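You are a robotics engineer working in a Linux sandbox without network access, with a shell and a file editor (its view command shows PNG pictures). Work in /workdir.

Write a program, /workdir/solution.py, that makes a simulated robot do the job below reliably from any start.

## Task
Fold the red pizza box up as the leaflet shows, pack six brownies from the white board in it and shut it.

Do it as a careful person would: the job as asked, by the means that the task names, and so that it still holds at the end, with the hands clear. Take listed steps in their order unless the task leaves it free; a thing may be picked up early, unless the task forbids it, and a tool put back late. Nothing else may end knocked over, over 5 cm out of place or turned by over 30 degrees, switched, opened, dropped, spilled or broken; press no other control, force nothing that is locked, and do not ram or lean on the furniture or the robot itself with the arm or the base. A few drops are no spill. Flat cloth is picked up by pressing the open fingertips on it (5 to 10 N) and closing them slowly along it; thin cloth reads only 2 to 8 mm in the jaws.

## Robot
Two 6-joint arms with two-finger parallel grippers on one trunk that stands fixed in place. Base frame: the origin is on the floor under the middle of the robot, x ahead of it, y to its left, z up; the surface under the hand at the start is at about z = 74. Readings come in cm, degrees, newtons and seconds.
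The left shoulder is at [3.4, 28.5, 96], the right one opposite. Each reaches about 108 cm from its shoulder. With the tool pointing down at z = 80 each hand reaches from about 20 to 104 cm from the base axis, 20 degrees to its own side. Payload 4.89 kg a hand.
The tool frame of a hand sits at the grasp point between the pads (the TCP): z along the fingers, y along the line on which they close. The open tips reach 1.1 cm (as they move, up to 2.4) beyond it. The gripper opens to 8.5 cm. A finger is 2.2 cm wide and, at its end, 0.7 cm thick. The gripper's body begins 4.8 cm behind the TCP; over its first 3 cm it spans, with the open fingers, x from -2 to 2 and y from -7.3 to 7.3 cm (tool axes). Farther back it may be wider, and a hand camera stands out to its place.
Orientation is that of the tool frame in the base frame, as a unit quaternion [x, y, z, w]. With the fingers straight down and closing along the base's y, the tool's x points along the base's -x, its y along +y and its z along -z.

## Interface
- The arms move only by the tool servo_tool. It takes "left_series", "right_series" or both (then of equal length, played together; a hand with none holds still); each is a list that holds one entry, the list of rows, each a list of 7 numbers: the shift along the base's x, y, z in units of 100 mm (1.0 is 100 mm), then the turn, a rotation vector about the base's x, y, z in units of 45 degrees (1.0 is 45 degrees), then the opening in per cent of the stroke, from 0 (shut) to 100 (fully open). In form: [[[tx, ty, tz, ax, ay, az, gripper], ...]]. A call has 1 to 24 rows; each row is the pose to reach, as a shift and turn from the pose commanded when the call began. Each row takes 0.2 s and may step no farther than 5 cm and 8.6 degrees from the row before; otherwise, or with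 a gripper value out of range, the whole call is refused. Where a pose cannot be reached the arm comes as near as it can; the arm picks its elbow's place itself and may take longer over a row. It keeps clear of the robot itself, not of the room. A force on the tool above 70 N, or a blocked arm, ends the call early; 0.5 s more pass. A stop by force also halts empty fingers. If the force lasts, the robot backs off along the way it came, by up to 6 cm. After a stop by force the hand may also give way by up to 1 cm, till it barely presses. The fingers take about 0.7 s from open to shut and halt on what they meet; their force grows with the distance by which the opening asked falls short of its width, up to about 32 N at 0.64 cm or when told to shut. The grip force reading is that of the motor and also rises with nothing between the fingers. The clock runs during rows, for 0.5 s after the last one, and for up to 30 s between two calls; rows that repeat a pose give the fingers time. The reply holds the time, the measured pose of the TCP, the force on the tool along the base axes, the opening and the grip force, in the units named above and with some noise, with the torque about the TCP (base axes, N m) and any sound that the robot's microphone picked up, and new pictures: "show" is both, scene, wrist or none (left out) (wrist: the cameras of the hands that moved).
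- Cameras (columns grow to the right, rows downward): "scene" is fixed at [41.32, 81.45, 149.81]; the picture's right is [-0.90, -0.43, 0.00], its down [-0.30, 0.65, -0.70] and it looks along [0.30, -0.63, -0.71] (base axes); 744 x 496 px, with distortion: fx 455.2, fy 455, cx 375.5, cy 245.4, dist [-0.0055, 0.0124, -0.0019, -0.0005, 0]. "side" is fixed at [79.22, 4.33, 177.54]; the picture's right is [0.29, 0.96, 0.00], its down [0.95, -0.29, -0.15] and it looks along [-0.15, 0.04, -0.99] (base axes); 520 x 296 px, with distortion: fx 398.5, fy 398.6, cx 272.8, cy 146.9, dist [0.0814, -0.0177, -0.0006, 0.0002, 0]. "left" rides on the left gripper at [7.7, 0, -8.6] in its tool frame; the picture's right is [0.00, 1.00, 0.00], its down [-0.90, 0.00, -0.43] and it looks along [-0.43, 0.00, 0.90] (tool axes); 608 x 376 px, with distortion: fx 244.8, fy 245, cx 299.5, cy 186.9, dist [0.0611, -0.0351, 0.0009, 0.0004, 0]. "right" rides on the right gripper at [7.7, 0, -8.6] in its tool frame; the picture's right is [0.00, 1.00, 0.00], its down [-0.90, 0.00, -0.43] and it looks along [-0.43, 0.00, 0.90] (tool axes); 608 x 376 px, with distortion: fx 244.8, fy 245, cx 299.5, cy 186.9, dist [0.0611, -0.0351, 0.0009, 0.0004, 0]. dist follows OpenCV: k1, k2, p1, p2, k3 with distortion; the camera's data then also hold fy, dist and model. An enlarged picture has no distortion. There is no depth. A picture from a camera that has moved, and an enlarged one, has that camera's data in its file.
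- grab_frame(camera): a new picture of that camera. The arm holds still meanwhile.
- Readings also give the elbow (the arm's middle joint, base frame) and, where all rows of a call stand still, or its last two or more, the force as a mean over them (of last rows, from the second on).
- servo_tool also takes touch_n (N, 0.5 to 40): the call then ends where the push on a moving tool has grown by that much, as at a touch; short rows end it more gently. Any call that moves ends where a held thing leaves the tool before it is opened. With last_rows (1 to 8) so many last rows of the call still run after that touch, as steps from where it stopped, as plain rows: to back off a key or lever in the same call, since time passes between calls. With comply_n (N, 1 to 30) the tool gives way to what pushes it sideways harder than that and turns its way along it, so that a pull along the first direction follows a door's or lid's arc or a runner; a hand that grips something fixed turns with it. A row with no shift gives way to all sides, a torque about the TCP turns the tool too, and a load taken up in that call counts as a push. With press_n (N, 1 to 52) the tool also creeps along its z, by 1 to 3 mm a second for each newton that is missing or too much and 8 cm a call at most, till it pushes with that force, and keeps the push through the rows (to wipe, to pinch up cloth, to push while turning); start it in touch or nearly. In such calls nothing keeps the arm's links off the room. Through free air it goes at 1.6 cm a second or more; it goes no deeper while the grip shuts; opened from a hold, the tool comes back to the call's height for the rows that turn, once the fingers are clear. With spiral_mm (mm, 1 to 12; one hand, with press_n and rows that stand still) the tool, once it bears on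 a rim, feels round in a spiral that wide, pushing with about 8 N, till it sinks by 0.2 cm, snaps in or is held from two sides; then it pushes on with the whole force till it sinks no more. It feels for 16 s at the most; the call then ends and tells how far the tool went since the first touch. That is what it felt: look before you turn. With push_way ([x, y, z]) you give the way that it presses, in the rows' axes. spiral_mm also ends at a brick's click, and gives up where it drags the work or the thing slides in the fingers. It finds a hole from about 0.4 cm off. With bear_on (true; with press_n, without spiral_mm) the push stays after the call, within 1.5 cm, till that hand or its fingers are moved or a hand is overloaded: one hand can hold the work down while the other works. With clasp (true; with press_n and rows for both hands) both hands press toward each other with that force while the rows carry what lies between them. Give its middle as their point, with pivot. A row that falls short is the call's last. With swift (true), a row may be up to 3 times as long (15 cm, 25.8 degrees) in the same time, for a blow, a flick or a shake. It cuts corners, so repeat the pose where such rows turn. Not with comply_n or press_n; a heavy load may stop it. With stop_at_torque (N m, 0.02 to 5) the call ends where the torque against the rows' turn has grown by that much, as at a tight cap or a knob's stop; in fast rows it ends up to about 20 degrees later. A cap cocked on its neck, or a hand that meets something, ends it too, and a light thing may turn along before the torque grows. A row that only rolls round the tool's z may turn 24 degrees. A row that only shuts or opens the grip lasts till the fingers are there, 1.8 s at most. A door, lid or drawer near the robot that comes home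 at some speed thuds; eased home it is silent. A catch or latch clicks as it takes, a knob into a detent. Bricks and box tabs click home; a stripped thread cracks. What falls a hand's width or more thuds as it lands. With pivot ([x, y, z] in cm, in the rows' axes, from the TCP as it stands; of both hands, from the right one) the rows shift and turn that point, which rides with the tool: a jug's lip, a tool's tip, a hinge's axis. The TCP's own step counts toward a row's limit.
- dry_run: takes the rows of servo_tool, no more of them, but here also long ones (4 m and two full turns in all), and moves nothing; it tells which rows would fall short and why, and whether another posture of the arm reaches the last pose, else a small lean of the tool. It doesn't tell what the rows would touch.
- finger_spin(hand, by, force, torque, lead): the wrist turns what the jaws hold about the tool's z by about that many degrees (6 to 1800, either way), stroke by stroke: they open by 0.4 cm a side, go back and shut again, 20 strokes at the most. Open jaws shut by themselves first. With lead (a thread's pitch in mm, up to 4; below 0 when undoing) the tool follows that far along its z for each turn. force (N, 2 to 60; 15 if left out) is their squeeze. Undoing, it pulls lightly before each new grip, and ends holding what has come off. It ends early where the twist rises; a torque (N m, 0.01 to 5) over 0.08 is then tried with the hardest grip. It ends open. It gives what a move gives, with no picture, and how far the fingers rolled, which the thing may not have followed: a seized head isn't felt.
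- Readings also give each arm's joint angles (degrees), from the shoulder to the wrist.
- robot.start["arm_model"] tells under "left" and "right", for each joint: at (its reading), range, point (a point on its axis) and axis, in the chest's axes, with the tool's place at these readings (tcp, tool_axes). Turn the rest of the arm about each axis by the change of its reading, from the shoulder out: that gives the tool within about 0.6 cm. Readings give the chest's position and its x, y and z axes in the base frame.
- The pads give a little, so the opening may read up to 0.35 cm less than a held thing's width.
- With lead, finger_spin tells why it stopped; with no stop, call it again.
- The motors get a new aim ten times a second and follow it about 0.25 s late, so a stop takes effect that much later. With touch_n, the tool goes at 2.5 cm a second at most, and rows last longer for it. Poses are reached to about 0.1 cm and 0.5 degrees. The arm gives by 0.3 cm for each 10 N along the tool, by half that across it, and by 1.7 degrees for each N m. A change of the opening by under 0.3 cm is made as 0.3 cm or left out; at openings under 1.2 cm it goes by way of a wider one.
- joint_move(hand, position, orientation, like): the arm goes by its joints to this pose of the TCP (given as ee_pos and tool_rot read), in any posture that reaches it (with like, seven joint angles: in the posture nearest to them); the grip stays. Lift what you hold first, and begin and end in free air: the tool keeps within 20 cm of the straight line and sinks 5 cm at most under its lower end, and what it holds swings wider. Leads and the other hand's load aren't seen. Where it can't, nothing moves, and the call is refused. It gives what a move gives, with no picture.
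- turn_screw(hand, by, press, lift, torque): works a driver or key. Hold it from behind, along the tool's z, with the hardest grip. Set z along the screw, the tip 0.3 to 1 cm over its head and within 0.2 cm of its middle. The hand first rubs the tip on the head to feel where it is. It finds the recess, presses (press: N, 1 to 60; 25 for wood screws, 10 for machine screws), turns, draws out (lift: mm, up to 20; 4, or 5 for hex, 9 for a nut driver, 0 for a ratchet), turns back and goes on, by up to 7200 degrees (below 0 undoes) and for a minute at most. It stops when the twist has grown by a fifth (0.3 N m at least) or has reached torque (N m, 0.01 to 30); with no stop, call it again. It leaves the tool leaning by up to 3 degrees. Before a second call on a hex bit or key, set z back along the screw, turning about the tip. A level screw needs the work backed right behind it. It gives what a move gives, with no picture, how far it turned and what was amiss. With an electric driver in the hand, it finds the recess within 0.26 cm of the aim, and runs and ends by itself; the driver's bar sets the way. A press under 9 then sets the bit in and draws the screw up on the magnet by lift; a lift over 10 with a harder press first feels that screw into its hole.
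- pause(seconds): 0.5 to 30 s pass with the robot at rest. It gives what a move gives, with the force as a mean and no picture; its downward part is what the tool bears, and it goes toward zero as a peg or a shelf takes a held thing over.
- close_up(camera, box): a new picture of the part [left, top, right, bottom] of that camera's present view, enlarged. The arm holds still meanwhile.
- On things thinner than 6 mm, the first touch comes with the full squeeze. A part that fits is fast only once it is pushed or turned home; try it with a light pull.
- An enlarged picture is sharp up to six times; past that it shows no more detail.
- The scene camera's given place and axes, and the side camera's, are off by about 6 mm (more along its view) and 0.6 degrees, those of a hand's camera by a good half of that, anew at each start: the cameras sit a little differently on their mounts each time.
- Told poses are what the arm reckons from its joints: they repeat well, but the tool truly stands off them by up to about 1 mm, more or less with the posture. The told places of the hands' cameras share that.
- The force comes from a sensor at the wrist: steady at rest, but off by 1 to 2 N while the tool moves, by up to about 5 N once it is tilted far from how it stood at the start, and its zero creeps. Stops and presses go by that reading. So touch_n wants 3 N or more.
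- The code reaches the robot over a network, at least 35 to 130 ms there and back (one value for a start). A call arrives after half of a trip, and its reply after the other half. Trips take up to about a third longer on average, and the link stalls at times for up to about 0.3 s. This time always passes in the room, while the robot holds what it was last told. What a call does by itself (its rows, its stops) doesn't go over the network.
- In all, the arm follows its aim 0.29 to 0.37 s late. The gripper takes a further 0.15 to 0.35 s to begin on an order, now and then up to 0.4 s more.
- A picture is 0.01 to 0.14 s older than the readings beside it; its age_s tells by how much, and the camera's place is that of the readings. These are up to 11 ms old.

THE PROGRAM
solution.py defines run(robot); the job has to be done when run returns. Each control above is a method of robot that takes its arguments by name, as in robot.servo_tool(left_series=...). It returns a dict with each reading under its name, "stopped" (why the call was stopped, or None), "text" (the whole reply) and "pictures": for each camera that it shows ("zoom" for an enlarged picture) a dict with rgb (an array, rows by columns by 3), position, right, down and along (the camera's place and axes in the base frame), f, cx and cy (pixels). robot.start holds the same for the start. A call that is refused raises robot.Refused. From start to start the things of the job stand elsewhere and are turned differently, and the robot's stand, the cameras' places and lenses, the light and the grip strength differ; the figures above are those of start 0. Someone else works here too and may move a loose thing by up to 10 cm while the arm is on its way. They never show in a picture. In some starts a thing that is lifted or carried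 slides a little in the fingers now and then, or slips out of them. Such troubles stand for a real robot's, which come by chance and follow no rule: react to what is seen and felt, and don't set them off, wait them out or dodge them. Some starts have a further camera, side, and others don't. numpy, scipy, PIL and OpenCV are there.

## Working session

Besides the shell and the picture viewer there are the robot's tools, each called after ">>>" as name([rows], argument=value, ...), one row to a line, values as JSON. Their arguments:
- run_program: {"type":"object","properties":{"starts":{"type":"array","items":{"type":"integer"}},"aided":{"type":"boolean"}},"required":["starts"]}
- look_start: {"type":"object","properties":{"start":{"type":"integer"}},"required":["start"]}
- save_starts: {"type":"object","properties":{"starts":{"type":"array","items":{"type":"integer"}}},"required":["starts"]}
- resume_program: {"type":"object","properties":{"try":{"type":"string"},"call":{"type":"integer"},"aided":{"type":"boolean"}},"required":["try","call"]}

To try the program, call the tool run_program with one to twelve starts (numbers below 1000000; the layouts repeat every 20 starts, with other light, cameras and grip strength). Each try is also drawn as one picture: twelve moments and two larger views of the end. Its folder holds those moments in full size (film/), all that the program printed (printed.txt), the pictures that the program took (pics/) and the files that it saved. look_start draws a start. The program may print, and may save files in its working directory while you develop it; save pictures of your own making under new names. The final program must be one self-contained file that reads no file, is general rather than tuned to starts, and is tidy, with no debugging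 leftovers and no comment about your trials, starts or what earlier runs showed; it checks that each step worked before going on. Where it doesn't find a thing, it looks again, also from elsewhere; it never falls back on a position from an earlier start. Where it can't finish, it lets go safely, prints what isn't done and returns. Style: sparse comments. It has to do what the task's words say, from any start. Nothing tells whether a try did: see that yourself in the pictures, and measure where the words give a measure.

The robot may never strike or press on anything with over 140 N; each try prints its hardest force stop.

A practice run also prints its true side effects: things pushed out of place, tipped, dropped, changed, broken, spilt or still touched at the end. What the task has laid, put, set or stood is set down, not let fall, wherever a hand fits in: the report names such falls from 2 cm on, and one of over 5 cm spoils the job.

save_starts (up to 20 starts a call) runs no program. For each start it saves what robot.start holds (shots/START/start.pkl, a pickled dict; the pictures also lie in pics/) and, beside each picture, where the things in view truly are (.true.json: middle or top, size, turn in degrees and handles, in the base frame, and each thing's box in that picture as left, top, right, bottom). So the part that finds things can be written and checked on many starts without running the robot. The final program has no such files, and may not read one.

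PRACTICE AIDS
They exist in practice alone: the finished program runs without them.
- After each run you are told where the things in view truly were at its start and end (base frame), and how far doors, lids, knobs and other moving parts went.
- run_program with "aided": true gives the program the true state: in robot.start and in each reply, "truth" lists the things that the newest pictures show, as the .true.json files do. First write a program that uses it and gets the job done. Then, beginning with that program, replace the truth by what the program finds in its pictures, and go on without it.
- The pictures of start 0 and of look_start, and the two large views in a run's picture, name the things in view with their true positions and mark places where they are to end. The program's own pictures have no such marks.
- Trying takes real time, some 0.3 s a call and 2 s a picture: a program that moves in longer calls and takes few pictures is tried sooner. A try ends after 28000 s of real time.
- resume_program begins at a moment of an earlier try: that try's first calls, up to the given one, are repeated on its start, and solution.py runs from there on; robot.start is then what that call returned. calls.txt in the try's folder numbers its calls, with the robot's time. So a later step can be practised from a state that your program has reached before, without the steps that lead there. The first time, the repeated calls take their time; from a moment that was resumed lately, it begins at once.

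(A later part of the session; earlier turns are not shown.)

```bash
cd /workdir && python3 final.py && wc solution.py && sed -n 1,420p solution.py
```

```text
1380 lines; over 125: []
 1379  8670 70854 solution.py
"""Folds the red pizza box as its leaflet shows, packs six brownies in it and shuts it. Units: cm, degrees, newtons."""
import itertools
import re
from collections import namedtuple

import cv2
import numpy as np
from scipy.spatial.transform import Rotation

X, Y, Z = np.eye(3)
HANDS = ('left', 'right')
STROKE = 8.5
PAD = 0.68          # thickness of a finger's end
CARD = 0.3


class Failed(Exception):
    pass


class Slipped(Failed):
    pass


def turn(axis, degrees):
    axis = np.asarray(axis, float)
    return Rotation.from_rotvec(axis / np.linalg.norm(axis) * degrees, degrees=True)


def cosd(a):
    return np.cos(np.radians(a))


def sind(a):
    return np.sin(np.radians(a))


def distance(a, b):
    """Between two points, as seen from above."""
    return np.hypot(a[0] - b[0], a[1] - b[1])


def upright(closing, toward=None, lean=0.0):
    """Fingers down, closing along a level direction, the hand leaning toward another."""
    q = Rotation.from_matrix(np.column_stack([np.cross(closing, -Z), closing, -Z]))
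    return turn(np.cross(Z, toward), lean) * q if lean else q


def tip_reach(opening):
    """How far the fingertips stand beyond the TCP."""
    return np.sqrt(5.7 ** 2 - (opening / 2 - 0.55) ** 2) - 3.28


def pose(point, q, opening=0.0, side=0.0):
    """The pose that puts the fingertips' end, `side` cm along the closing line, at a point."""
    return np.asarray(point) - q.apply([0, side, tip_reach(opening)]), q, opening


def steps(start, end, step=4.5, angle=8.2):
    (p0, q0, _), (p1, q1, opening) = start, end
    swing = (q1 * q0.inv()).as_rotvec(degrees=True)
    n = int(max(np.linalg.norm(p1 - p0) / step, np.linalg.norm(swing) / angle)) + 1
    return [(p0 + (p1 - p0) * k / n, Rotation.from_rotvec(swing * k / n, degrees=True) * q0, opening)
            for k in range(1, n + 1)]


class Arms:
    """Absolute poses (position, rotation, opening) on top of the robot's relative rows."""

    def __init__(self, robot):
        self.robot, self.reading = robot, robot.start
        self.aim = {h: (*self.unloaded(h), min(self.opening(h), STROKE)) for h in HANDS}
        self.unsure = set(HANDS)
        self.carrying, self.clicks = False, 0

    def measured(self, hand):
        return (np.array(self.reading[hand + '_ee_pos'], float),
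                Rotation.from_quat(self.reading[hand + '_tool_rot']))

    def unloaded(self, hand):
        """The pose that the arm is told: the measured one less what it gives under its load."""
        (p, q), force = self.measured(hand), self.force(hand)
        if np.linalg.norm(force) < 4:
            return p, q
        along = q.apply(Z)
        twist = Rotation.from_rotvec(-1.7 * np.array(self.reading[hand + '_torque']), degrees=True)
        return p - 0.015 * (force + (force @ along) * along), twist * q

    def opening(self, hand):
        return self.reading[hand + '_opening']

    def force(self, hand):
        return np.array(self.reading[hand + '_force'], float)

    def tip(self, hand, side=0.0):
        p, q = self.measured(hand)
        return p + q.apply([0, side, tip_reach(self.aim[hand][2])])

    def route(self, hand, poses, step=4.5):
        rows, last = [], self.aim[hand]
        for target in poses:
            rows += steps(last, target, step)
            last = target
        return rows

    def play(self, paths, **options):
        """Runs rows for one hand or both; tells whether a touch ended them."""
        while paths:
            done, series, ends = min(24, max(map(len, paths.values()))), {}, {}
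            for hand, rows in paths.items():
                part = [rows[min(k, len(rows) - 1)] for k in range(done)]
                p0, q0, _ = self.aim[hand]
                series[hand + '_series'] = [[
                    [*map(float, (p - p0) / 10), *map(float, (q * q0.inv()).as_rotvec(degrees=True) / 45),
                     float(np.clip(opening / STROKE * 100, 0, 100))] for p, q, opening in part]]
                ends[hand] = part[-1]
            self.reading = self.robot.servo_tool(**series, **options)
            self.clicks += sum(line.count('click') for line in self.reading['text'].splitlines() if 'heard' in line)
            stopped = self.reading['stopped']
            self.aim.update(ends)
            if stopped or 'press_n' in options:
                self.unsure.update(HANDS if stopped else ends)
            self.catch_up(ends)
            if stopped and 'left the tool' in stopped:
                if self.carrying:
                    raise Slipped(stopped)
                # empty fingers that slide off the card are reported like this too
                row = re.search(r'row (\d+)', stopped)
                done = int(row.group(1)) - 1 if row else 0
            elif stopped and 'touch_n' in options:
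                return True
            elif stopped:
                raise Failed(stopped)
            if done >= max(map(len, paths.values())):
                break
            paths = {hand: self.route(hand, rows[min(done, len(rows) - 1):]) for hand, rows in paths.items()}
        return False

    def catch_up(self, moved):
        """Takes over where the arms are really told to be, after a stop, a press or a pose out of reach."""
        for hand in HANDS:
            free = np.linalg.norm(self.force(hand)) < 4
            short = hand in moved and free and np.linalg.norm(self.measured(hand)[0] - self.aim[hand][0]) > 0.45
            if short and hand not in self.unsure:
                self.wait(0.5)
                short = np.linalg.norm(self.measured(hand)[0] - self.aim[hand][0]) > 0.45
            if short or hand in self.unsure:
                self.aim[hand] = (*self.unloaded(hand), self.aim[hand][2])
            if free:
                self.unsure.discard(hand)

    def together(self, *stations):
        """Both hands go through these pairs of poses, in step."""
        paths, last = {hand: [] for hand in HANDS}, self.aim
        for station in stations:
            parts = {hand: steps(last[hand], station[hand]) for hand in HANDS}
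            count = max(map(len, parts.values()))
            for hand in HANDS:
                paths[hand] += parts[hand] + parts[hand][-1:] * (count - len(parts[hand]))
            last = station
        self.play(paths)

    def grip(self, hand, opening):
        self.play({hand: [(*self.aim[hand][:2], opening)]})

    def press(self, hand, newtons, rows, **options):
        self.play({hand: [self.aim[hand]] * rows}, press_n=newtons, push_way=[0, 0, -1], **options)

    def move(self, hand, *poses, step=4.5, **options):
        return self.play({hand: self.route(hand, poses, step)}, **options)

    def shifted(self, hand, by):
        p, q, opening = self.aim[hand]
        return p + by, q, opening

    def wait(self, seconds):
        self.reading = self.robot.pause(seconds=seconds)


class Frame:
    """The box: origin under the middle of its floor, u across it, v toward the lid."""

    def __init__(self, x, y, yaw, z):
        self.origin, self.yaw = np.array([x, y, z], float), yaw
        self.u, self.v = turn(Z, yaw).apply([X, Y])

    def at(self, u, v, z=0.0):
        return self.origin + u * self.u + v * self.v + z * Z

    def local(self, point):
        return (np.asarray(point) - self.origin) @ np.column_stack([self.u, self.v, Z])

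    def apart(self, other):
        """How far the corners of the floor lie from those of another frame, at most."""
        return max(np.linalg.norm(self.at(u, v) - other.at(u, v)) for u in (-10, 10) for v in (-10, 10))

TABLE = 74.0
SIDE_U, END_V, EAR_V, WALL = 9.65, 10.15, 9.82, 4.8
TOP_V, INNER_V, INNER = 14.95, 15.6, 4.75
LID_V, LID_LENGTH, WING_U, WING, FLAP = 14.95, 19.35, 9.25, 3.95, 4.0
BROWNIE, BROWNIE_TOP, BROWNIE_HEIGHT, NUT, BOARD = 4.5, 4.22, 2.5, 0.3, 1.0


def blank():
    """The flat box as convex panels: name, parent, a point of the crease, the way out from it, outline."""
    def across(half0, v0, half1, v1):
        return [(-half0, v0), (half0, v0), (half1, v1), (-half1, v1)]

    lid_end = LID_V + LID_LENGTH
    panels = [('floor', None, (0, 0), (1, 0), across(SIDE_U, -END_V, SIDE_U, END_V)),
              ('front', 'floor', (0, -END_V), (0, -1), across(9.8, -END_V, 9.8, -TOP_V)),
              ('top', 'front', (0, -TOP_V), (0, -1), across(9.35, -TOP_V, 9.35, -INNER_V)),
              ('inner', 'top', (0, -INNER_V), (0, -1), across(9.35, -INNER_V, 9.1, -INNER_V - INNER)),
              ('back', 'floor', (0, END_V), (0, 1), across(SIDE_U, END_V, SIDE_U, LID_V)),
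              ('lid', 'back', (0, LID_V), (0, 1), across(WING_U, LID_V, WING_U, lid_end)),
              ('flap', 'lid', (0, lid_end), (0, 1), across(8.75, lid_end, 7.6, lid_end + FLAP))]
    for side, s in (('near', -1), ('far', 1)):
        def mirrored(*points):
            return [(s * u, v) for u, v in points]

        rim = SIDE_U + WALL
        panels += [
            (f'{side} wall', 'floor', (s * SIDE_U, 0), (s, 0),
             mirrored((SIDE_U, -EAR_V), (rim, -EAR_V), (rim, EAR_V), (SIDE_U, EAR_V))),
            (f'{side} front ear', f'{side} wall', (0, -EAR_V), (0, -1),
             mirrored((9.95, -EAR_V), (14.3, -EAR_V), (14.3, -13.85), (13.3, -15.85), (9.95, -15.85))),
            (f'{side} back ear', f'{side} wall', (0, EAR_V), (0, 1),
             mirrored((9.95, EAR_V), (14.3, EAR_V), (14.3, 13.35), (13.3, 15.35), (9.95, 15.35))),
            (f'{side} wing', 'lid', (s * WING_U, 0), (s, 0),
             mirrored((WING_U, 15.5), (10.7, 16.2), (12, 17.7), (13.2, 20), (13.2, 32.1), (WING_U, 33.6))),
            (f'{side} tab', 'inner', (0, -20.35), (0, -1),
             mirrored((3.7, -20.35), (7, -20.35), (6.8, -20.65), (3.9, -20.65)))]
    return panels


class Panel:
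    def __init__(self, name, parent, crease, out, outline, creases):
        self.name, self.parent, self.crease = name, parent, np.array([*crease, CARD / 2])
        self.axis = np.cross([*out, 0], Z)
        corners = np.array([(*c, 0) for c in outline], float)
        planes, cut, points, tangents = [(0, 0, 1, CARD), (0, 0, -1, 0)], [False, False], [], []
        for a, b in zip(corners, np.roll(corners, -1, 0)):
            length = np.linalg.norm(b - a)
            normal = np.cross(b - a, Z) / length
            normal *= np.sign(normal @ (a - corners.mean(0)))
            planes.append((*normal, normal @ a))
            cut.append(not any(np.abs((np.array([a, b])[:, :2] - at) @ way).max() < 0.01 for at, way in creases))
            count = int(length / 0.9)
            for height in (0, CARD):
                points += [a + (b - a) * (k + 0.5) / count + height * Z for k in range(count)]
                tangents += [(b - a) / length] * count
        self.planes, self.cut = np.array(planes, float), np.array(cut)
        self.points, self.tangents = np.array(points), np.array(tangents)


PANELS = [Panel(*panel, [(np.array(p[2]), p[3]) for p in blank() if p[1] and panel[0] in p[:2]]) for panel in blank()]
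CREASES = [panel.name for panel in PANELS[1:] if 'tab' not in panel.name]


def unfold(box, angles):
    """Each panel's rotation and offset from the flat blank to the room."""
    places = {}
    for panel in PANELS:
        if panel.parent is None:
            places[panel.name] = np.column_stack([box.u, box.v, Z]), box.origin
            continue
        rotation, offset = places[panel.parent]
        fold = cv2.Rodrigues(panel.axis * np.radians(angles.get(panel.name, 0.0)))[0]
        places[panel.name] = rotation @ fold, offset + rotation @ (panel.crease - fold @ panel.crease)
    return places


def cast(places, eye, rays):
    """For each ray: how far away it meets the card, and whether that is a red face rather than a cut edge."""
    depth, red = np.full(len(rays), np.inf), np.zeros(len(rays), bool)
    for panel in PANELS:
        rotation, offset = places[panel.name]
        normals = panel.planes[:, :3] @ rotation.T
        slope = rays @ normals.T + 1e-9
        reach = (panel.planes[:, 3] + normals @ (offset - eye)) / slope
        entries = np.where(slope < 0, reach, -np.inf)
        entry = entries.max(1)
        hit = (entry > 0) & (entry < np.where(slope > 0, reach, np.inf).min(1)) & (entry < depth)
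        depth[hit], red[hit] = entry[hit], ~panel.cut[entries[hit].argmax(1)]
    return depth, red


class View:
    """A hand camera's picture. `mount` is how the camera sits off its told place: shift (cm) and turn (degrees)."""

    def __init__(self, hand, picture, mount):
        self.hand, self.picture = hand, picture
        self.rgb = cv2.GaussianBlur(picture['rgb'].astype(np.float32), (0, 0), 0.7)
        r, g, b = self.rgb.transpose(2, 0, 1)
        self.redness = r - 2 * g + b
        self.red = (self.redness > 14) & ((r + 8) * (b + 8) > 1.4 * (g + 8) ** 2)
        self.dark = (self.rgb.max(2) < 75) & ~self.red
        self.remount(mount)

    def remount(self, mount):
        axes = np.array([self.picture[key] for key in ('right', 'down', 'along')], float)
        self.eye = self.picture['position'] + mount[:3] @ axes
        self.axes = cv2.Rodrigues(np.radians(mount[3:]))[0] @ axes

    def project(self, points):
        picture, seen = self.picture, (points - self.eye) @ self.axes.T
        x, y = (seen[..., k] / np.maximum(seen[..., 2], 1e-3) for k in (0, 1))
        k1, k2, p1, p2, k3 = picture.get('dist', np.zeros(5))
        r2 = np.minimum(x * x + y * y, 2.4)
        gain = 1 + r2 * (k1 + r2 * (k2 + r2 * k3))
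        x, y = x * gain + 2 * p1 * x * y + p2 * (r2 + 2 * x * x), y * gain + p1 * (r2 + 2 * y * y) + 2 * p2 * x * y
        return np.stack([picture['cx'] + picture['f'] * x, picture['cy'] + picture.get('fy', picture['f']) * y], -1)

    def on_level(self, pixel, z):
        picture = self.picture
        fx, fy = picture['f'], picture.get('fy', picture['f'])
        lens = np.array([[fx, 0, picture['cx']], [0, fy, picture['cy']], [0, 0, 1]])
        plain = cv2.undistortPoints(np.array([[pixel]], float), lens, np.array(picture.get('dist', np.zeros(5)), float))
        ray = np.append(plain.ravel(), 1) @ self.axes
        return self.eye + ray * (z - self.eye[2]) / ray[2]

    @staticmethod
    def sample(image, pixels):
        """The image at these pixels (rows by columns by 2); not a number outside it."""
        image, pixels = image.astype(np.float32), np.clip(pixels, -9, 9999).astype(np.float32)
        return cv2.remap(image, pixels[..., 0], pixels[..., 1], cv2.INTER_LINEAR, borderValue=[np.nan] * 3)

    def outline(self, places, names):
        """The model's points where red should end: panel, flat point, pixel and the way out of the red."""
        chosen = [(k, panel) for k, panel in enumerate(PANELS) if panel.name in names]
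        owner = np.concatenate([np.full(len(panel.points), k) for k, panel in chosen])
        flat = np.concatenate([panel.points for _, panel in chosen])
        points = placed(places, owner, flat)
        tangents = placed(places, owner, flat + np.concatenate([panel.tangents for _, panel in chosen])) - points
        rays = points - self.eye
        step = np.cross(rays, tangents)
        step *= (np.linalg.norm(rays, axis=1) / np.linalg.norm(step, axis=1) / self.picture['f'])[:, None]
        (depth0, red0), (depth1, red1) = (cast(places, self.eye, rays + s * step) for s in (-0.4, 0.4))
        beyond0, beyond1 = (cast(places, self.eye, rays + s * step)[1] for s in (-1.8, 1.8))
        keep = (red0 != red1) & (red0 == beyond0) & (red1 == beyond1) & (np.abs(np.minimum(depth0, depth1) - 1) < 0.02)
        pixels = self.project(points)
        along = self.project(points + 0.05 * tangents) - pixels
        outward = along[:, ::-1] * [1, -1] / (np.linalg.norm(along, axis=1, keepdims=True) + 1e-9)
        outward *= (np.sign((outward * (self.project(points + step) - pixels)).sum(1)) * np.where(red0, 1, -1))[:, None]
        keep &= ((pixels > 4) & (pixels < np.array(self.red.shape[::-1]) - 5)).all(1)
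        return owner[keep], flat[keep], pixels[keep], outward[keep]

    def red_ends(self, pixels, outward, span):
        """How far along each way the red really ends, within `span` pixels; not a number where it doesn't."""
        if not len(pixels):
            return np.zeros(0)
        ways = np.arange(-span - 2.5, span + 2.6, 0.5)
        profile = self.sample(self.redness, pixels[:, None] + ways[:, None] * outward[:, None])
        inside, outside = profile[:, :-8], profile[:, 8:]
        drop = profile[:, 2:-6] - profile[:, 6:-2]
        ways, before, after, here = ways[5:-5], drop[:, :-2], drop[:, 2:], drop[:, 1:-1]
        ends = (here >= before) & (here > after) & (inside > 22)[:, 1:-1] & (outside < 0.65 * inside)[:, 1:-1]
        best = np.where(ends, np.abs(ways), np.inf).argmin(1)
        pick = np.arange(len(pixels)), best
        with np.errstate(all='ignore'):
            fine = 0.25 * (after[pick] - before[pick]) / (2 * here[pick] - before[pick] - after[pick])
        return np.where(ends.any(1), ways[best] + fine, np.nan)


def placed(places, owner, flat):
    rotations, offsets = (np.array([places[panel.name][k] for panel in PANELS]) for k in (0, 1))
    return np.einsum('nij,nj->ni', rotations[owner], flat) + offsets[owner]


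def family(crease):
    """A crease's panel and all that hang on it."""
    return [crease] + [name for panel in PANELS if panel.parent == crease for name in family(panel.name)]


Match = namedtuple('Match', 'agreeing expected box angles mounts doubt')


def fit(views, box, angles, names=(), hands=(), ignored=(), spans=(14, 7, 3.5, 2)):
    """Moves the box, the named creases and these hands' camera mounts till the outline lies on that of the red."""
    start = np.array([*box.origin[:2], box.yaw, *(angles[name] for name in names), *np.zeros(6 * len(hands))])
    spread = np.array([3, 3, 10, *[8] * len(names), *[0.4, 0.4, 0.4, 0.5, 0.5, 0.5] * len(hands)])
    panels = [panel.name for panel in PANELS if panel.name not in ignored]

    def state(x):
        moved = dict(zip(hands, x[3 + len(names):].reshape(-1, 6)))
        for view in views if moved else ():
            view.remount(moved[view.hand])
        return Frame(*x[:3], TABLE), {**angles, **dict(zip(names, x[3:]))}, moved

    def misses(x):
        places = unfold(*state(x)[:2])
        return np.concatenate([((view.project(placed(places, owner, flat)) - ends) * outward).sum(1)
                               for view, (owner, flat, ends, outward) in zip(views, matches)])

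    x = start.copy()
    for span in spans:
        places, matches, expected = unfold(*state(x)[:2]), [], 0
        for view in views:
            owner, flat, pixels, outward = view.outline(places, panels)
            way = view.red_ends(pixels, outward, span)
            found = np.isfinite(way)
            matches.append((owner[found], flat[found], (pixels + way[:, None] * outward)[found], outward[found]))
            expected += len(owner)
        miss = misses(x)
        slopes = np.column_stack([(misses(x + 0.01 * step) - miss) / 0.01 for step in np.eye(len(x))])
        change = np.zeros(len(x))
        for scale in np.geomspace(span, max(span / 6, 0.5), 6):
            weights = 0.3 / (scale ** 2 + (miss + slopes @ change) ** 2)
            firmness = slopes.T @ (slopes * weights[:, None]) + np.diag(spread ** -2.0)
            change = -np.linalg.solve(firmness, slopes.T @ (weights * miss) + (x - start) / spread ** 2)
        x = x + change
    doubt = np.sqrt(np.diag(np.linalg.inv(firmness))[:3]) @ [1, 1, 0.25]
    return Match((np.abs(misses(x)) < 1.3).sum(), expected, *state(x), doubt)


def table_grid(centre, half, pitch):
    ticks = np.arange(-half, half + pitch / 2, pitch)
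    xs, ys = np.meshgrid(centre[0] + ticks, centre[1] + ticks, indexing='ij')
    return np.stack([xs, ys, np.full_like(xs, TABLE + CARD)], -1)
```

```bash
cd /workdir && sed -n 420,900p solution.py
```

```text
def silhouette(view, box, angles, grid):
    depth, _ = cast(unfold(box, angles), view.eye, grid.reshape(-1, 3) - view.eye)
    return np.isfinite(depth).reshape(grid.shape[:2]).astype(np.float32)


def hidden(view, box, angles):
    """The points of the flat lid that something else hides."""
    grid = table_grid(box.at(0, 27), 20, 0.25)
    inside = cv2.erode(silhouette(view, box, angles, grid), np.ones((5, 5), np.uint8)) > 0
    other = np.nan_to_num(view.sample((view.redness < 14) & ~view.dark, view.project(grid)))
    other = cv2.morphologyEx(other, cv2.MORPH_OPEN, np.ones((4, 4), np.uint8)) > 0.9
    return grid[inside & other & ((grid - box.origin) @ box.v > LID_V + 3)]


def search(view, box, angles, reach, turns):
    """The place within `reach` of the expected one where the box's silhouette best covers the red."""
    pitch, half = 0.6, 48
    shape = silhouette(view, box, angles, table_grid(box.origin, half, pitch))
    shape = 2 * shape - cv2.dilate(shape, np.ones((9, 9), np.uint8))
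    wide = table_grid(box.origin, half + reach, pitch)
    seen = np.nan_to_num(view.sample(np.where(view.red, 1, np.where(view.dark, 0, -1)), view.project(wide)))
    best = []
    for yaw in turns:
        turned = cv2.warpAffine(shape, cv2.getRotationMatrix2D(((len(shape) - 1) / 2,) * 2, float(yaw), 1), shape.shape)
        _, score, _, (column, row) = cv2.minMaxLoc(cv2.matchTemplate(seen, turned, cv2.TM_CCORR))
        best.append((score, *(box.origin[:2] + np.array([row, column]) * pitch - reach), box.yaw + yaw))
    return Frame(*max(best)[1:], TABLE)


def scan(view, box, angles, crease):
    """The angle at which a crease's panels best match the picture."""
    def score(angle):
        _, _, pixels, outward = view.outline(unfold(box, {**angles, crease: angle}), family(crease))
        way = view.red_ends(pixels, outward, 3)
        return np.where(np.isfinite(way), np.exp(-way ** 2 / 4), -0.3).sum()

    return float(max(range(0, 121, 4), key=score))


def table_edge(views):
    """The x at which the grey floor gives way to the wooden top, or None."""
    xs, rise = np.arange(15, 70, 0.25), 0
    for view in views:
        ys = view.eye[1] + np.arange(-36, 36, 0.5)
        pixels = view.project(np.stack([*np.meshgrid(xs, ys, indexing='ij'), np.full((len(xs), len(ys)), TABLE)], -1))
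        r, _, b = view.sample(np.where((view.red | view.dark)[..., None], np.nan, view.rgb), pixels).transpose(2, 0, 1)
        warmth = (r - b) / (r + b + 20)
        # from in front of the edge, the table's frame shows too
        rise = rise + np.nansum(np.clip((warmth[4:] - warmth[:-4]) / 0.08, -1, 1), 1) * (xs[2:-2] < view.eye[0] + 5)
    rise = np.convolve(rise, [0.25, 0.5, 0.25], 'same')
    return xs[2 + rise.argmax()] if rise.max() > 120 else None


Brownie = namedtuple('Brownie', 'score foot yaw face')  # the face that is up: top, side or bottom


def nuts(view, centre, half, level):
    """Pixels of the nuts on those brownies that stand at about this level."""
    pitch = 0.15
    grid = table_grid(centre, half, pitch)
    grid[..., 2] = level + BROWNIE_HEIGHT + NUT
    pixels = view.project(grid)
    plan = np.nan_to_num(view.sample(view.rgb, pixels), nan=255)
    r, g, b = cv2.GaussianBlur(plan, (0, 0), 0.22 / pitch).transpose(2, 0, 1)
    shifts = np.rint(1.3 / pitch * np.array([(cosd(a), sind(a)) for a in range(0, 360, 30)])).astype(int)
    ring = np.array([np.roll([r, g, b], shift, (1, 2)) for shift in shifts])
    yellow, crust = (g - b - (ring[:, 1] - ring[:, 2]).max(0)) / (g + 10), np.median(ring, 0)
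    found = (yellow > 0.06) & (r > g) & (g > 0.6 * r) & (crust[0] > crust[1]) & (crust[1] > 0.5 * crust[0])
    count, labels = cv2.connectedComponents(found.astype(np.uint8))
    return [np.average(pixels[labels == k], 0, yellow[labels == k]) for k in range(1, count)]


def brownie_at(view, nut, level):
    """Fits the square top of a brownie round a nut."""
    pitch, top = 0.05, view.on_level(nut, level + BROWNIE_HEIGHT)
    yaws, ways = np.arange(-45, 45, 1.5), BROWNIE_TOP / 2 + pitch * np.arange(-22, 23)
    outs = np.array([turn(Z, yaw).apply([X, Y, -X, -Y]) for yaw in yaws])[:, :, None, None]
    points = top + outs * ways[:, None, None] + np.cross(Z, outs) * np.linspace(-1.5, 1.5, 11)[:, None]
    shade = view.sample(np.log(view.rgb + 25), view.project(points).reshape(len(yaws) * 4, -1, 2)).reshape(points.shape)
    gap = max(2, round(1.2 * (view.eye[2] - top[2]) / view.picture['f'] / pitch))
    unlike = np.linalg.norm(shade - np.nanmedian(shade[:, :, :10], (0, 1, 2, 3)), axis=-1)
    unlike = unlike ** 2 / (unlike ** 2 + 0.3 ** 2)
    step = np.nan_to_num(unlike[:, :, 2 * gap:] - unlike[:, :, :-2 * gap]).mean(-1)
    pairs = step[:, :2] + step[:, 2:, ::-1]
    k = pairs.max(-1).sum(-1).argmax()
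    middle = top + (ways[gap + pairs[k].argmax(-1)] - BROWNIE_TOP / 2) @ outs[k, :2, 0, 0]
    return Brownie(pairs[k].max(-1).sum() / 4, middle - BROWNIE_HEIGHT * Z, yaws[k], 'top')


def brownies(view, centre, half, levels=(TABLE + CARD, TABLE + BOARD)):
    """The brownies seen nut up within `half` of a point, the clearest first."""
    found, seen = [], [brownie_at(view, nut, level) for level in levels for nut in nuts(view, centre, half, level)]
    for brownie in sorted(seen, key=lambda b: -b.score):
        if brownie.score > 0.24 and all(distance(brownie.foot, other.foot) > 3 for other in found):
            found.append(brownie)
    return found


def overturned(view, centre, half, known):
    """The brownies that show no nut: dark brown oblongs other than the known ones."""
    r, g, b = (view.rgb / np.percentile(view.rgb, 95, (0, 1))).transpose(2, 0, 1)
    brown = ((g > 0.52 * r) & (g < 0.85 * r) & (b > 0.76 * g) & (g < 0.5)).astype(np.uint8)
    for brownie in known:
        corners = turn(Z, brownie.yaw).apply(list(itertools.product((-2.45, 2.45), (-2.45, 2.45), (-0.5, 2.7))))
        cv2.fillConvexPoly(brown, cv2.convexHull(view.project(brownie.foot + corners).round().astype(np.int32)), 0)
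    pitch, found = 0.1, []
    grid = table_grid(centre, half, pitch)
    brown = (view.sample(brown, view.project(grid + 2.7 * Z)) > 0.5).astype(np.uint8)
    brown = cv2.morphologyEx(brown, cv2.MORPH_OPEN, np.ones((5, 5), np.uint8))
    for outline in cv2.findContours(brown.T.copy(), cv2.RETR_EXTERNAL, cv2.CHAIN_APPROX_NONE)[0]:
        middle, sizes, yaw = cv2.minAreaRect(outline)
        short, long = pitch * np.sort(sizes)
        fill = cv2.contourArea(outline) * pitch ** 2 / max(short * long, 1)
        if short > 2 and 3.8 < long < 7 and fill > 0.75:
            foot = grid[0, 0] + pitch * np.append(middle, 0)
            found.append(Brownie(fill, foot, yaw + 90 * (sizes[0] > sizes[1]), 'side' if short < 3.7 else 'bottom'))
    return found

SHOULDER = {'left': np.array([6, 42, 96]), 'right': np.array([6, -42, 96])}
SIDES = {-1: 'near', 1: 'far'}
LEAN = 15
FINGER = np.array([(0, 0), (0, 0.65), (0.42, 0.65), (0.67, 1.1), (0.67, 3.7)])  # its back: out and up from the tip
LATCHED = {'front': 89.5, 'top': 92.5, 'inner': 87.0, 'near wall': 89.5, 'far wall': 89.5,
           'near front ear': 90.0, 'far front ear': 90.0}
SHUT = {'back': 90.0, 'lid': 91.0, 'near wing': 88.0, 'far wing': 88.0}
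SLOTS = [(u, v, CARD) for v in (4.3, -2.6) for u in (5.4, -5.4, 0.0)]
GATE = 0.0, -14.5  # where a brownie waits before it crosses the front wall
SQUEEZES, WIDE, GRIP_HEIGHT = (4.15, 4.05), 6.2, 0.5

Spot = namedtuple('Spot', 'hand u v height yaw')  # where a hand looks from, in the box's frame
OVER_BACK, OVER_FRONT = Spot('left', 0, 16, 22, -90), Spot('right', 0, -14, 18, 0)
OVER_LID, OVER_FLAP = Spot('left', 0, 31, 22, -90), Spot('left', 0, 32, 20, 0)
OVER_FLOOR, OVER_TOP = Spot('right', -2, -8, 18, 0), Spot('left', -2, 8, 24, 0)


def finger_on_flap(angle, length, radius, lean):
    """Where the tip's leading edge is (outward and up from the crease) when the finger backs a flap."""
    along, normal = np.array([cosd(angle), sind(angle)]), np.array([sind(angle), -cosd(angle)])
    shape = np.concatenate([np.linspace(a, b, 12) for a, b in zip(FINGER, FINGER[1:])])
    shape = shape[:, :1] * [-cosd(lean), sind(lean)] + shape[:, 1:] * [sind(lean), cosd(lean)]
    if angle > 150 + lean:
        shape = shape[:1]
    near = shape[radius + shape @ along <= length]
    tip = radius * along + (CARD / 2 - (near @ normal).min()) * normal
    return tip + max(0, 0.15 - tip[1]) * np.array([sind(lean) / cosd(lean), 1])


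def most_lean(tip, toward, lean):
    """The lean, up to the wished one, at which the left wrist still keeps clear of its own arm."""
    while lean > -8 and np.hypot(*(tip + 29.5 * sind(lean) * toward - SHOULDER['left'])[:2]) < 27.4:
        lean -= 1
    return lean


class Job:
    def __init__(self, robot):
        self.robot, self.arms = robot, Arms(robot)
        self.mounts = {hand: np.zeros(6) for hand in HANDS}
        self.box, self.angles, self.fixed = None, dict.fromkeys(CREASES, 0.0), {}
        self.edge = self.board = self.board_reach = self.holder = None
        self.overviews, self.vacated, self.filled = [], [], set()

    # Looking

    def view(self, hand):
        return View(hand, self.robot.grab_frame(camera=hand)['pictures'][hand], self.mounts[hand])

    def locate(self, view, *creases, share=0.55):
        """Updates the box's place and folds from a picture, these creases afresh; tells whether it could."""
        unknown = [name for crease in creases for name in family(crease)]
        springy = [name for name in CREASES if (self.angles[name] or name in creases) and name not in self.fixed]
        matches = []
        for box in (self.box, search(view, self.box, self.angles, 13, range(-36, 37, 4))):
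            if matches and box.apart(matches[0].box) < 1.5:
                break
            angles = self.angles
            if creases:
                rough = fit([view], box, angles, [name for name in springy if name not in unknown], ignored=unknown)
                box, angles = rough.box, dict(rough.angles)
                for crease in creases:
                    angles[crease] = scan(view, box, angles, crease)
            matches.append(fit([view], box, angles, springy, spans=(5, 3, 2) if creases else (14, 7, 3.5, 2)))
        best = max(matches, key=lambda match: match.agreeing)
        if best.agreeing < max(40, share * best.expected) or best.doubt > 0.5:
            return False
        self.box = best.box
        self.angles = {name: angle if angle > 3 else 0.0 for name, angle in best.angles.items()}
        return True

    def stance(self, spot):
        closing = turn(Z, self.box.yaw + spot.yaw).apply(Y)
        return pose(self.box.at(spot.u, spot.v, spot.height), upright(closing), STROKE)

    def look(self, spot, *creases):
        """Finds the box from this spot, or else from others near it."""
        away = 1 if spot.hand == 'left' else -1
        for du, dv, up in ((0, 0, 0), (-3, 4, 5), (3, 1, 9), (-6, 7, 12)):
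            place = spot._replace(u=spot.u + du, v=spot.v + away * dv, height=spot.height + up)
            self.approach(spot.hand, self.stance(place))
            view = self.view(spot.hand)
            if self.locate(view, *creases):
                return view
        raise Failed('the box is not to be seen')

    def note_board(self, found):
        """Keeps the middle of the board and how far it reaches toward the box, going by its brownies."""
        found = [brownie for brownie in found if self.box.local(brownie.foot)[1] < -END_V]
        if len(found) >= 5:
            self.board = np.mean([brownie.foot for brownie in found], 0)
            self.board_reach = max(b.foot[1] + 4.5 * (abs(cosd(b.yaw)) + abs(sind(b.yaw))) for b in found)

    def survey(self):
        """Finds the blank and the board from high up."""
        arms, level = self.arms, TABLE + 34
        arms.together({hand: arms.shifted(hand, max(0, level - arms.aim[hand][0][2]) * Z) for hand in HANDS})
        for dx, dy in ((0, 0), (10, -6), (-6, 8), (14, 8), (4, -14)):
            arms.together({hand: (np.array([44 + dx, y + dy, level]), upright(Y), STROKE)
                           for hand, y in zip(HANDS, (28, -18))})
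            left, right = map(self.view, HANDS)
            self.box = search(left, Frame(left.eye[0] + 20, left.eye[1], 0, TABLE), self.angles, 27, range(-60, 61, 4))
            if self.locate(left):
                self.note_board(brownies(right, right.eye + 20 * X, 32, [TABLE + BOARD]))
                if self.board is not None:
                    self.overviews = [left, right]
                    return
        raise Failed('the flat box or the brownies are not to be seen')

    def calibrate(self):
        """Learns how the cameras sit on their mounts, and where the table ends, from three pairs of pictures."""
        pairs = [(Spot('left', -2, 14, 31, 0), Spot('right', -2, -26, 30, 0)),
                 (Spot('left', -2, 18, 25, -30), Spot('right', -2, -17, 23, 15)),
                 (Spot('left', -2, 22, 24, -80), Spot('right', -2, -14, 22, 80))]
        views = []
        for spots in pairs * 3:
            self.arms.together({spot.hand: self.stance(spot._replace(yaw=spot.yaw - self.box.yaw)) for spot in spots})
            before, pair = self.box, [self.view(hand) for hand in HANDS]
            if not self.locate(pair[0]):
                continue
            views = pair + (views if self.box.apart(before) < 1.6 else [])
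            if len(views) >= 6:
                match = fit(views, self.box, self.angles, hands=HANDS, spans=(10, 5, 3, 2, 2))
                self.edge = table_edge(views + self.overviews)
                if match.agreeing > 0.72 * match.expected and self.edge:
                    self.box, self.mounts = match.box, match.mounts
                    return
                views = pair
        raise Failed('the two cameras do not agree about the box and the table')

    # Holding and shifting the box

    def approach(self, hand, target, height=7):
        """Goes to a pose with the fingertips at least this high above the table on the way."""
        (p, q, opening), level = self.arms.aim[hand], TABLE + height + 2.4
        poses = [(np.append(p[:2], level), q, opening)] if p[2] < level - 0.5 else []
        if target[0][2] < level:
            poses.append((np.append(target[0][:2], level), *target[1:]))
        away = np.linalg.norm(target[0] - p) > 0.8 or (target[1] * q.inv()).magnitude() > 0.05
        if poses or away or opening != target[2]:
            self.arms.move(hand, *poses, target)

    def close_in(self, go, spot):
        """Brings a hand near the loose box, and again if the box was moved meanwhile."""
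        for _ in range(4):
            before = self.box
            go()
            self.look(spot)
            if self.box.apart(before) < 1.2:
                return
        raise Failed('the box does not stay in its place')

    def bear(self):
        """Lowers the holding hand onto the card and leaves it pressing there."""
        arms, (hand, newtons) = self.arms, self.holder
        if not arms.move(hand, arms.shifted(hand, -1.8 * Z), step=0.45, touch_n=5):
            raise Failed('no card under the holding hand')
        # pressing down, the arm stretches away from its shoulder; drawing it in a little undoes that
        stretch = (arms.aim[hand][0] - SHOULDER[hand]) * [1, 1, 0]
        stretch *= 0.012 * newtons / np.linalg.norm(stretch)
        rows = [arms.shifted(hand, -stretch * share) for share in (0.3, 0.6, 1, 1, 1, 1)]
        arms.play({hand: rows}, press_n=newtons, bear_on=True, push_way=[0, 0, -1])

    def hold(self, hand, v, newtons, lean, spot):
        """Pins the card to the table at a point of its middle line, while the other hand watches."""
        def above(height):
            away = self.box.v * (1 if hand == 'left' else -1)
            return pose(self.box.at(0, v, height + 0.9 * sind(lean)), upright(np.cross(away, Z), away, lean), 3.0)

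        self.close_in(lambda: self.approach(hand, above(6.5)), spot)
        self.arms.move(hand, above(6.5), above(1.2))
        self.holder = hand, newtons
        self.bear()
        self.look(spot)

    def lift_off(self, hand, height=7):
        """Lets go of any card and rises."""
        arms = self.arms
        if self.holder and self.holder[0] == hand:
            self.holder = None
        if arms.aim[hand][2] < 0.1 < arms.opening(hand):
            arms.grip(hand, 3.5)
        if arms.tip(hand)[2] < TABLE + height:
            arms.move(hand, arms.shifted(hand, (TABLE + height - arms.tip(hand)[2]) * Z), step=3)

    def drag(self, hand, goal):
        """Slides the box, which this hand holds by a wall, to another place."""
        arms, box = self.arms, self.box
        (p, q), swing = arms.measured(hand), turn(Z, goal.yaw - box.yaw)
        arms.move(hand, (p, q, 0.0), (goal.origin + swing.apply(p - box.origin), swing * q, 0.0), step=1.5)
        self.box = goal
        self.lift_off(hand)

    def shift_box(self, hand, goal, spot):
        """Takes the near wall in the left hand, or the front wall in the right, till the box stands at the goal."""
        for _ in range(3):
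            box = self.box
            if box.apart(goal) < 1.8:
                return
            if hand == 'left':
                lean = min(most_lean(place.at(-SIDE_U - 0.5, 4), -place.u, 10) for place in (box, goal))
                grip, q = box.at(-SIDE_U - 2.4 * sind(lean), 4, 2.4), upright(box.u, -box.u, lean)
            else:
                grip, q = box.at(0, -END_V + 0.3, 2.4), upright(box.v)
            self.approach(hand, pose(grip, q, 4.5))
            self.arms.move(hand, *[pose(grip, q, opening) for opening in (3, 1.5, 0, 0)])
            self.arms.grip(hand, 0)
            if self.holder:
                self.lift_off(self.holder[0], 8)
            self.drag(hand, goal)
            self.look(spot)
        if self.box.apart(goal) > 4:
            raise Failed('the box cannot be slid to a free place')

    # Folding

    def fold(self, crease, enough, spot, work):
        """Works on a crease till the camera sees it folded far enough."""
        for attempt in range(6):
            try:
                if self.holder and self.arms.force(self.holder[0])[2] < 0.6 * self.holder[1]:
                    self.arms.move(self.holder[0], self.arms.shifted(self.holder[0], Z))
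                    self.bear()
                work(attempt)
            except Failed as trouble:
                print(f'{crease}: {trouble}')
                self.lift_off(spot.hand)
            self.look(spot, crease)
            if self.angles[crease] >= enough:
                return
        raise Failed(f'the crease "{crease}" would not fold')

    def lift_edge(self, hand, hinge, out, closing, length, push, lean):
        """Pushes on a flat flap's cut edge and carries it up by friction. Returns where the hinge is felt to be."""
        arms, side, angle, overhang = self.arms, -PAD * np.sign(closing @ out), 32, min(-5, lean)

        def finger(outward, up):
            return pose(hinge + outward * out + up * Z, upright(closing, out, overhang), side=side)

        self.approach(hand, finger(-1.6, 0.8))
        if not arms.move(hand, finger(-1.6, -0.5), step=0.25, touch_n=3):
            raise Failed('no card under the finger')
        # only a finger that rubs on the table catches the thin edge
        low, beside = arms.tip(hand, side)[2] - hinge[2] - CARD - 0.1, length + 0.9
        arms.move(hand, finger(-1.6, 2.2), *[finger(beside, up) for up in (2.2, 0.8, low + 0.3, low)])
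        for eased in (0, 0.06, 0.1):
            if not arms.move(hand, finger(length - 0.2, low + eased), step=0.28, touch_n=30):
                break
        press = dict(press_n=push, push_way=[float(c) for c in -out])
        for _ in range(3):
            arms.play({hand: [arms.aim[hand]] * 4}, **press)
            if arms.force(hand) @ out > 0.8 * push or (arms.tip(hand, side) - hinge) @ out < length - 1.2:
                break
        if arms.force(hand) @ out < 0.6 * push:
            raise Failed('no edge to push on')
        start = arms.tip(hand, side) + arms.aim[hand][0] - arms.measured(hand)[0]
        rows = [pose(start + length * sind(a) * Z - out * length * (1 - cosd(a)),
                     upright(closing, out, np.interp(a, [0, 10, angle], [overhang, min(0, lean), lean])), side=side)
                for a in (1, 2.5, 4.5, 7, 10, 13, 16, 20, 24, 28, angle)]
        arms.play({hand: rows}, **press)
        tip = arms.tip(hand, side)
        height = min(tip[2] - hinge[2] + CARD / 2 * cosd(angle), length)
        felt = (tip - hinge) @ out - np.sqrt(length ** 2 - height ** 2)
        if abs(felt) > 2.0 or arms.force(hand) @ out < 0.3 * push:
            raise Failed('the edge slipped off the finger')
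        return hinge + felt * out

    def crease(self, hand, hinge, out, closing, length, push, lean):
        """Carries a flat flap upright by its edge and lets it spring half way back. Returns the felt hinge."""
        hinge = self.lift_edge(hand, hinge, out, closing, length, push, lean)

        def on_edge(a, extra):
            r = length + extra
            point = hinge + (r * cosd(a) + CARD / 2 * sind(a) - 0.4) * out + (r * sind(a) - CARD / 2 * cosd(a)) * Z
            return pose(point, upright(closing, out, lean), side=-PAD * np.sign(closing @ out))

        self.arms.move(hand, *[on_edge(a, -0.25) for a in (42, 52, 62, 72, 82, 82)],
                       on_edge(68, 0.6), on_edge(45, 1.3), on_edge(35, 2.0))
        return hinge

    def fold_flap(self, crease, hinge, out, closing, length, push, peak, seconds):
        """Bends a flap well past its mark with the back of a left finger, since it springs back."""
        arms, side = self.arms, -PAD * np.sign(closing @ out)
        lean = most_lean(hinge + (length + 0.9 + PAD) * out, out, LEAN)

        def finger(outward, up, lean):
            return pose(hinge + outward * out + up * Z, upright(closing, out, lean), side=side)

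        if self.angles[crease] < 22:
            hinge = self.crease('left', hinge, out, closing, length, push, lean)
        else:
            self.approach('left', finger(length + 0.9, 7, lean))
        angles = np.linspace(44, peak, int(peak / 10))
        leans = np.interp(angles, [50, 100, 135, 170], [lean, min(LEAN, lean + 8), min(LEAN, lean + 8), 2])
        arms.move('left', finger(length + 0.9, 0.65, lean), step=2)
        arms.move('left', *[finger(*finger_on_flap(a, length, length - 1.2, lean), lean)
                            for a, lean in zip(angles, leans)], step=1.0)
        arms.wait(seconds)
        arms.move('left', arms.shifted('left', (6.5 - arms.tip('left')[2] + hinge[2]) * Z), step=1.0)

    def fold_wall(self, sign):
        def work(_):
            box = self.box
            self.fold_flap(name, box.at(sign * SIDE_U, 1.0, CARD / 2), sign * box.u, box.u, WALL, 18, 133, 5)

        name = f'{SIDES[sign]} wall'
        self.fold(name, 66, OVER_BACK._replace(u=6 * sign), work)

    def bare_lid(self):
        """Combs off the lid whatever hangs over it, so that it is not dragged along."""
        for _ in range(3):
            view = self.look(OVER_LID._replace(u=5))
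            box, points = self.box, hidden(view, self.box, self.angles)
            if len(points) < 8:
                return
            middle = points.mean(0)
            way, across = max((box.u, box.v), (-box.u, box.v), (box.v, box.u),
                              key=lambda ways: (middle - box.at(0, 26)) @ ways[0])
            first, last = np.sort((points - middle) @ way)[[0, -1]]
            for offset in (-3.75, -1.25, 1.25, 3.75):
                start, *stroke = [pose(middle + offset * across + along * way + up * Z, upright(across))
                                  for along, up in ((first - 3.3, 0.18), (last + 3, 0.18), (first - 2, 1.2))]
                self.approach('left', start, 2)
                self.arms.move('left', *stroke, step=0.8)

    def work_place(self, gap):
        """Square to the table and near its edge, but not too near the robot, there is room for a hand on every side."""
        return Frame(max(self.edge + 13, 46.5), self.board_reach + gap, 0, TABLE)

    def fold_walls(self):
        self.hold('right', -3.5, 42, 30, OVER_BACK)
        self.bare_lid()
        self.fold_wall(-1)
        self.shift_box('left', self.work_place(25.2), OVER_BACK)
        if not self.holder:
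            self.hold('right', -3.5, 42, 30, OVER_BACK)
        self.fold_wall(1)

    def fold_ear(self, su, sv, spot, peak, seconds, enough):
        """Sweeps the shut fingertips round the crease of the ear at this corner."""
        def work(attempt):
            box, path = self.box, []
            lean = most_lean(box.at(su * 13.8, sv * 12.5), -box.u, 0)
            q = turn(box.v, -lean) * self.stance(spot)[1]
            for a in (-28, *np.linspace(0, peak + 4 * attempt, 11)):
                u = SIDE_U + np.interp(a, [0, 60], [1.0, 0.4]) - 3.8 * sind(a) + 1.45 * cosd(a)
                v = EAR_V + 3.8 * cosd(a) + 1.45 * sind(a)
                path.append(pose(box.at(su * u, sv * v, 2.4), q))
            self.approach(spot.hand, path[0])
            self.arms.move(spot.hand, *path[1:], *path[-1:] * (5 * seconds))
            self.arms.move(spot.hand, path[-3], (path[-3][0] + 4.6 * Z, *path[-3][1:]))

        self.fold(f"{SIDES[su]} {'back' if sv > 0 else 'front'} ear", enough, spot, work)

    def fold_ears(self):
        for su in (1, -1):
            self.fold_ear(su, 1, OVER_BACK, 168, 3, 87)
        self.lift_off('right')
        self.approach('right', self.stance(OVER_FRONT))
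        self.hold('left', 6.5, 36, 20, OVER_FRONT)
        for su in (1, -1):
```

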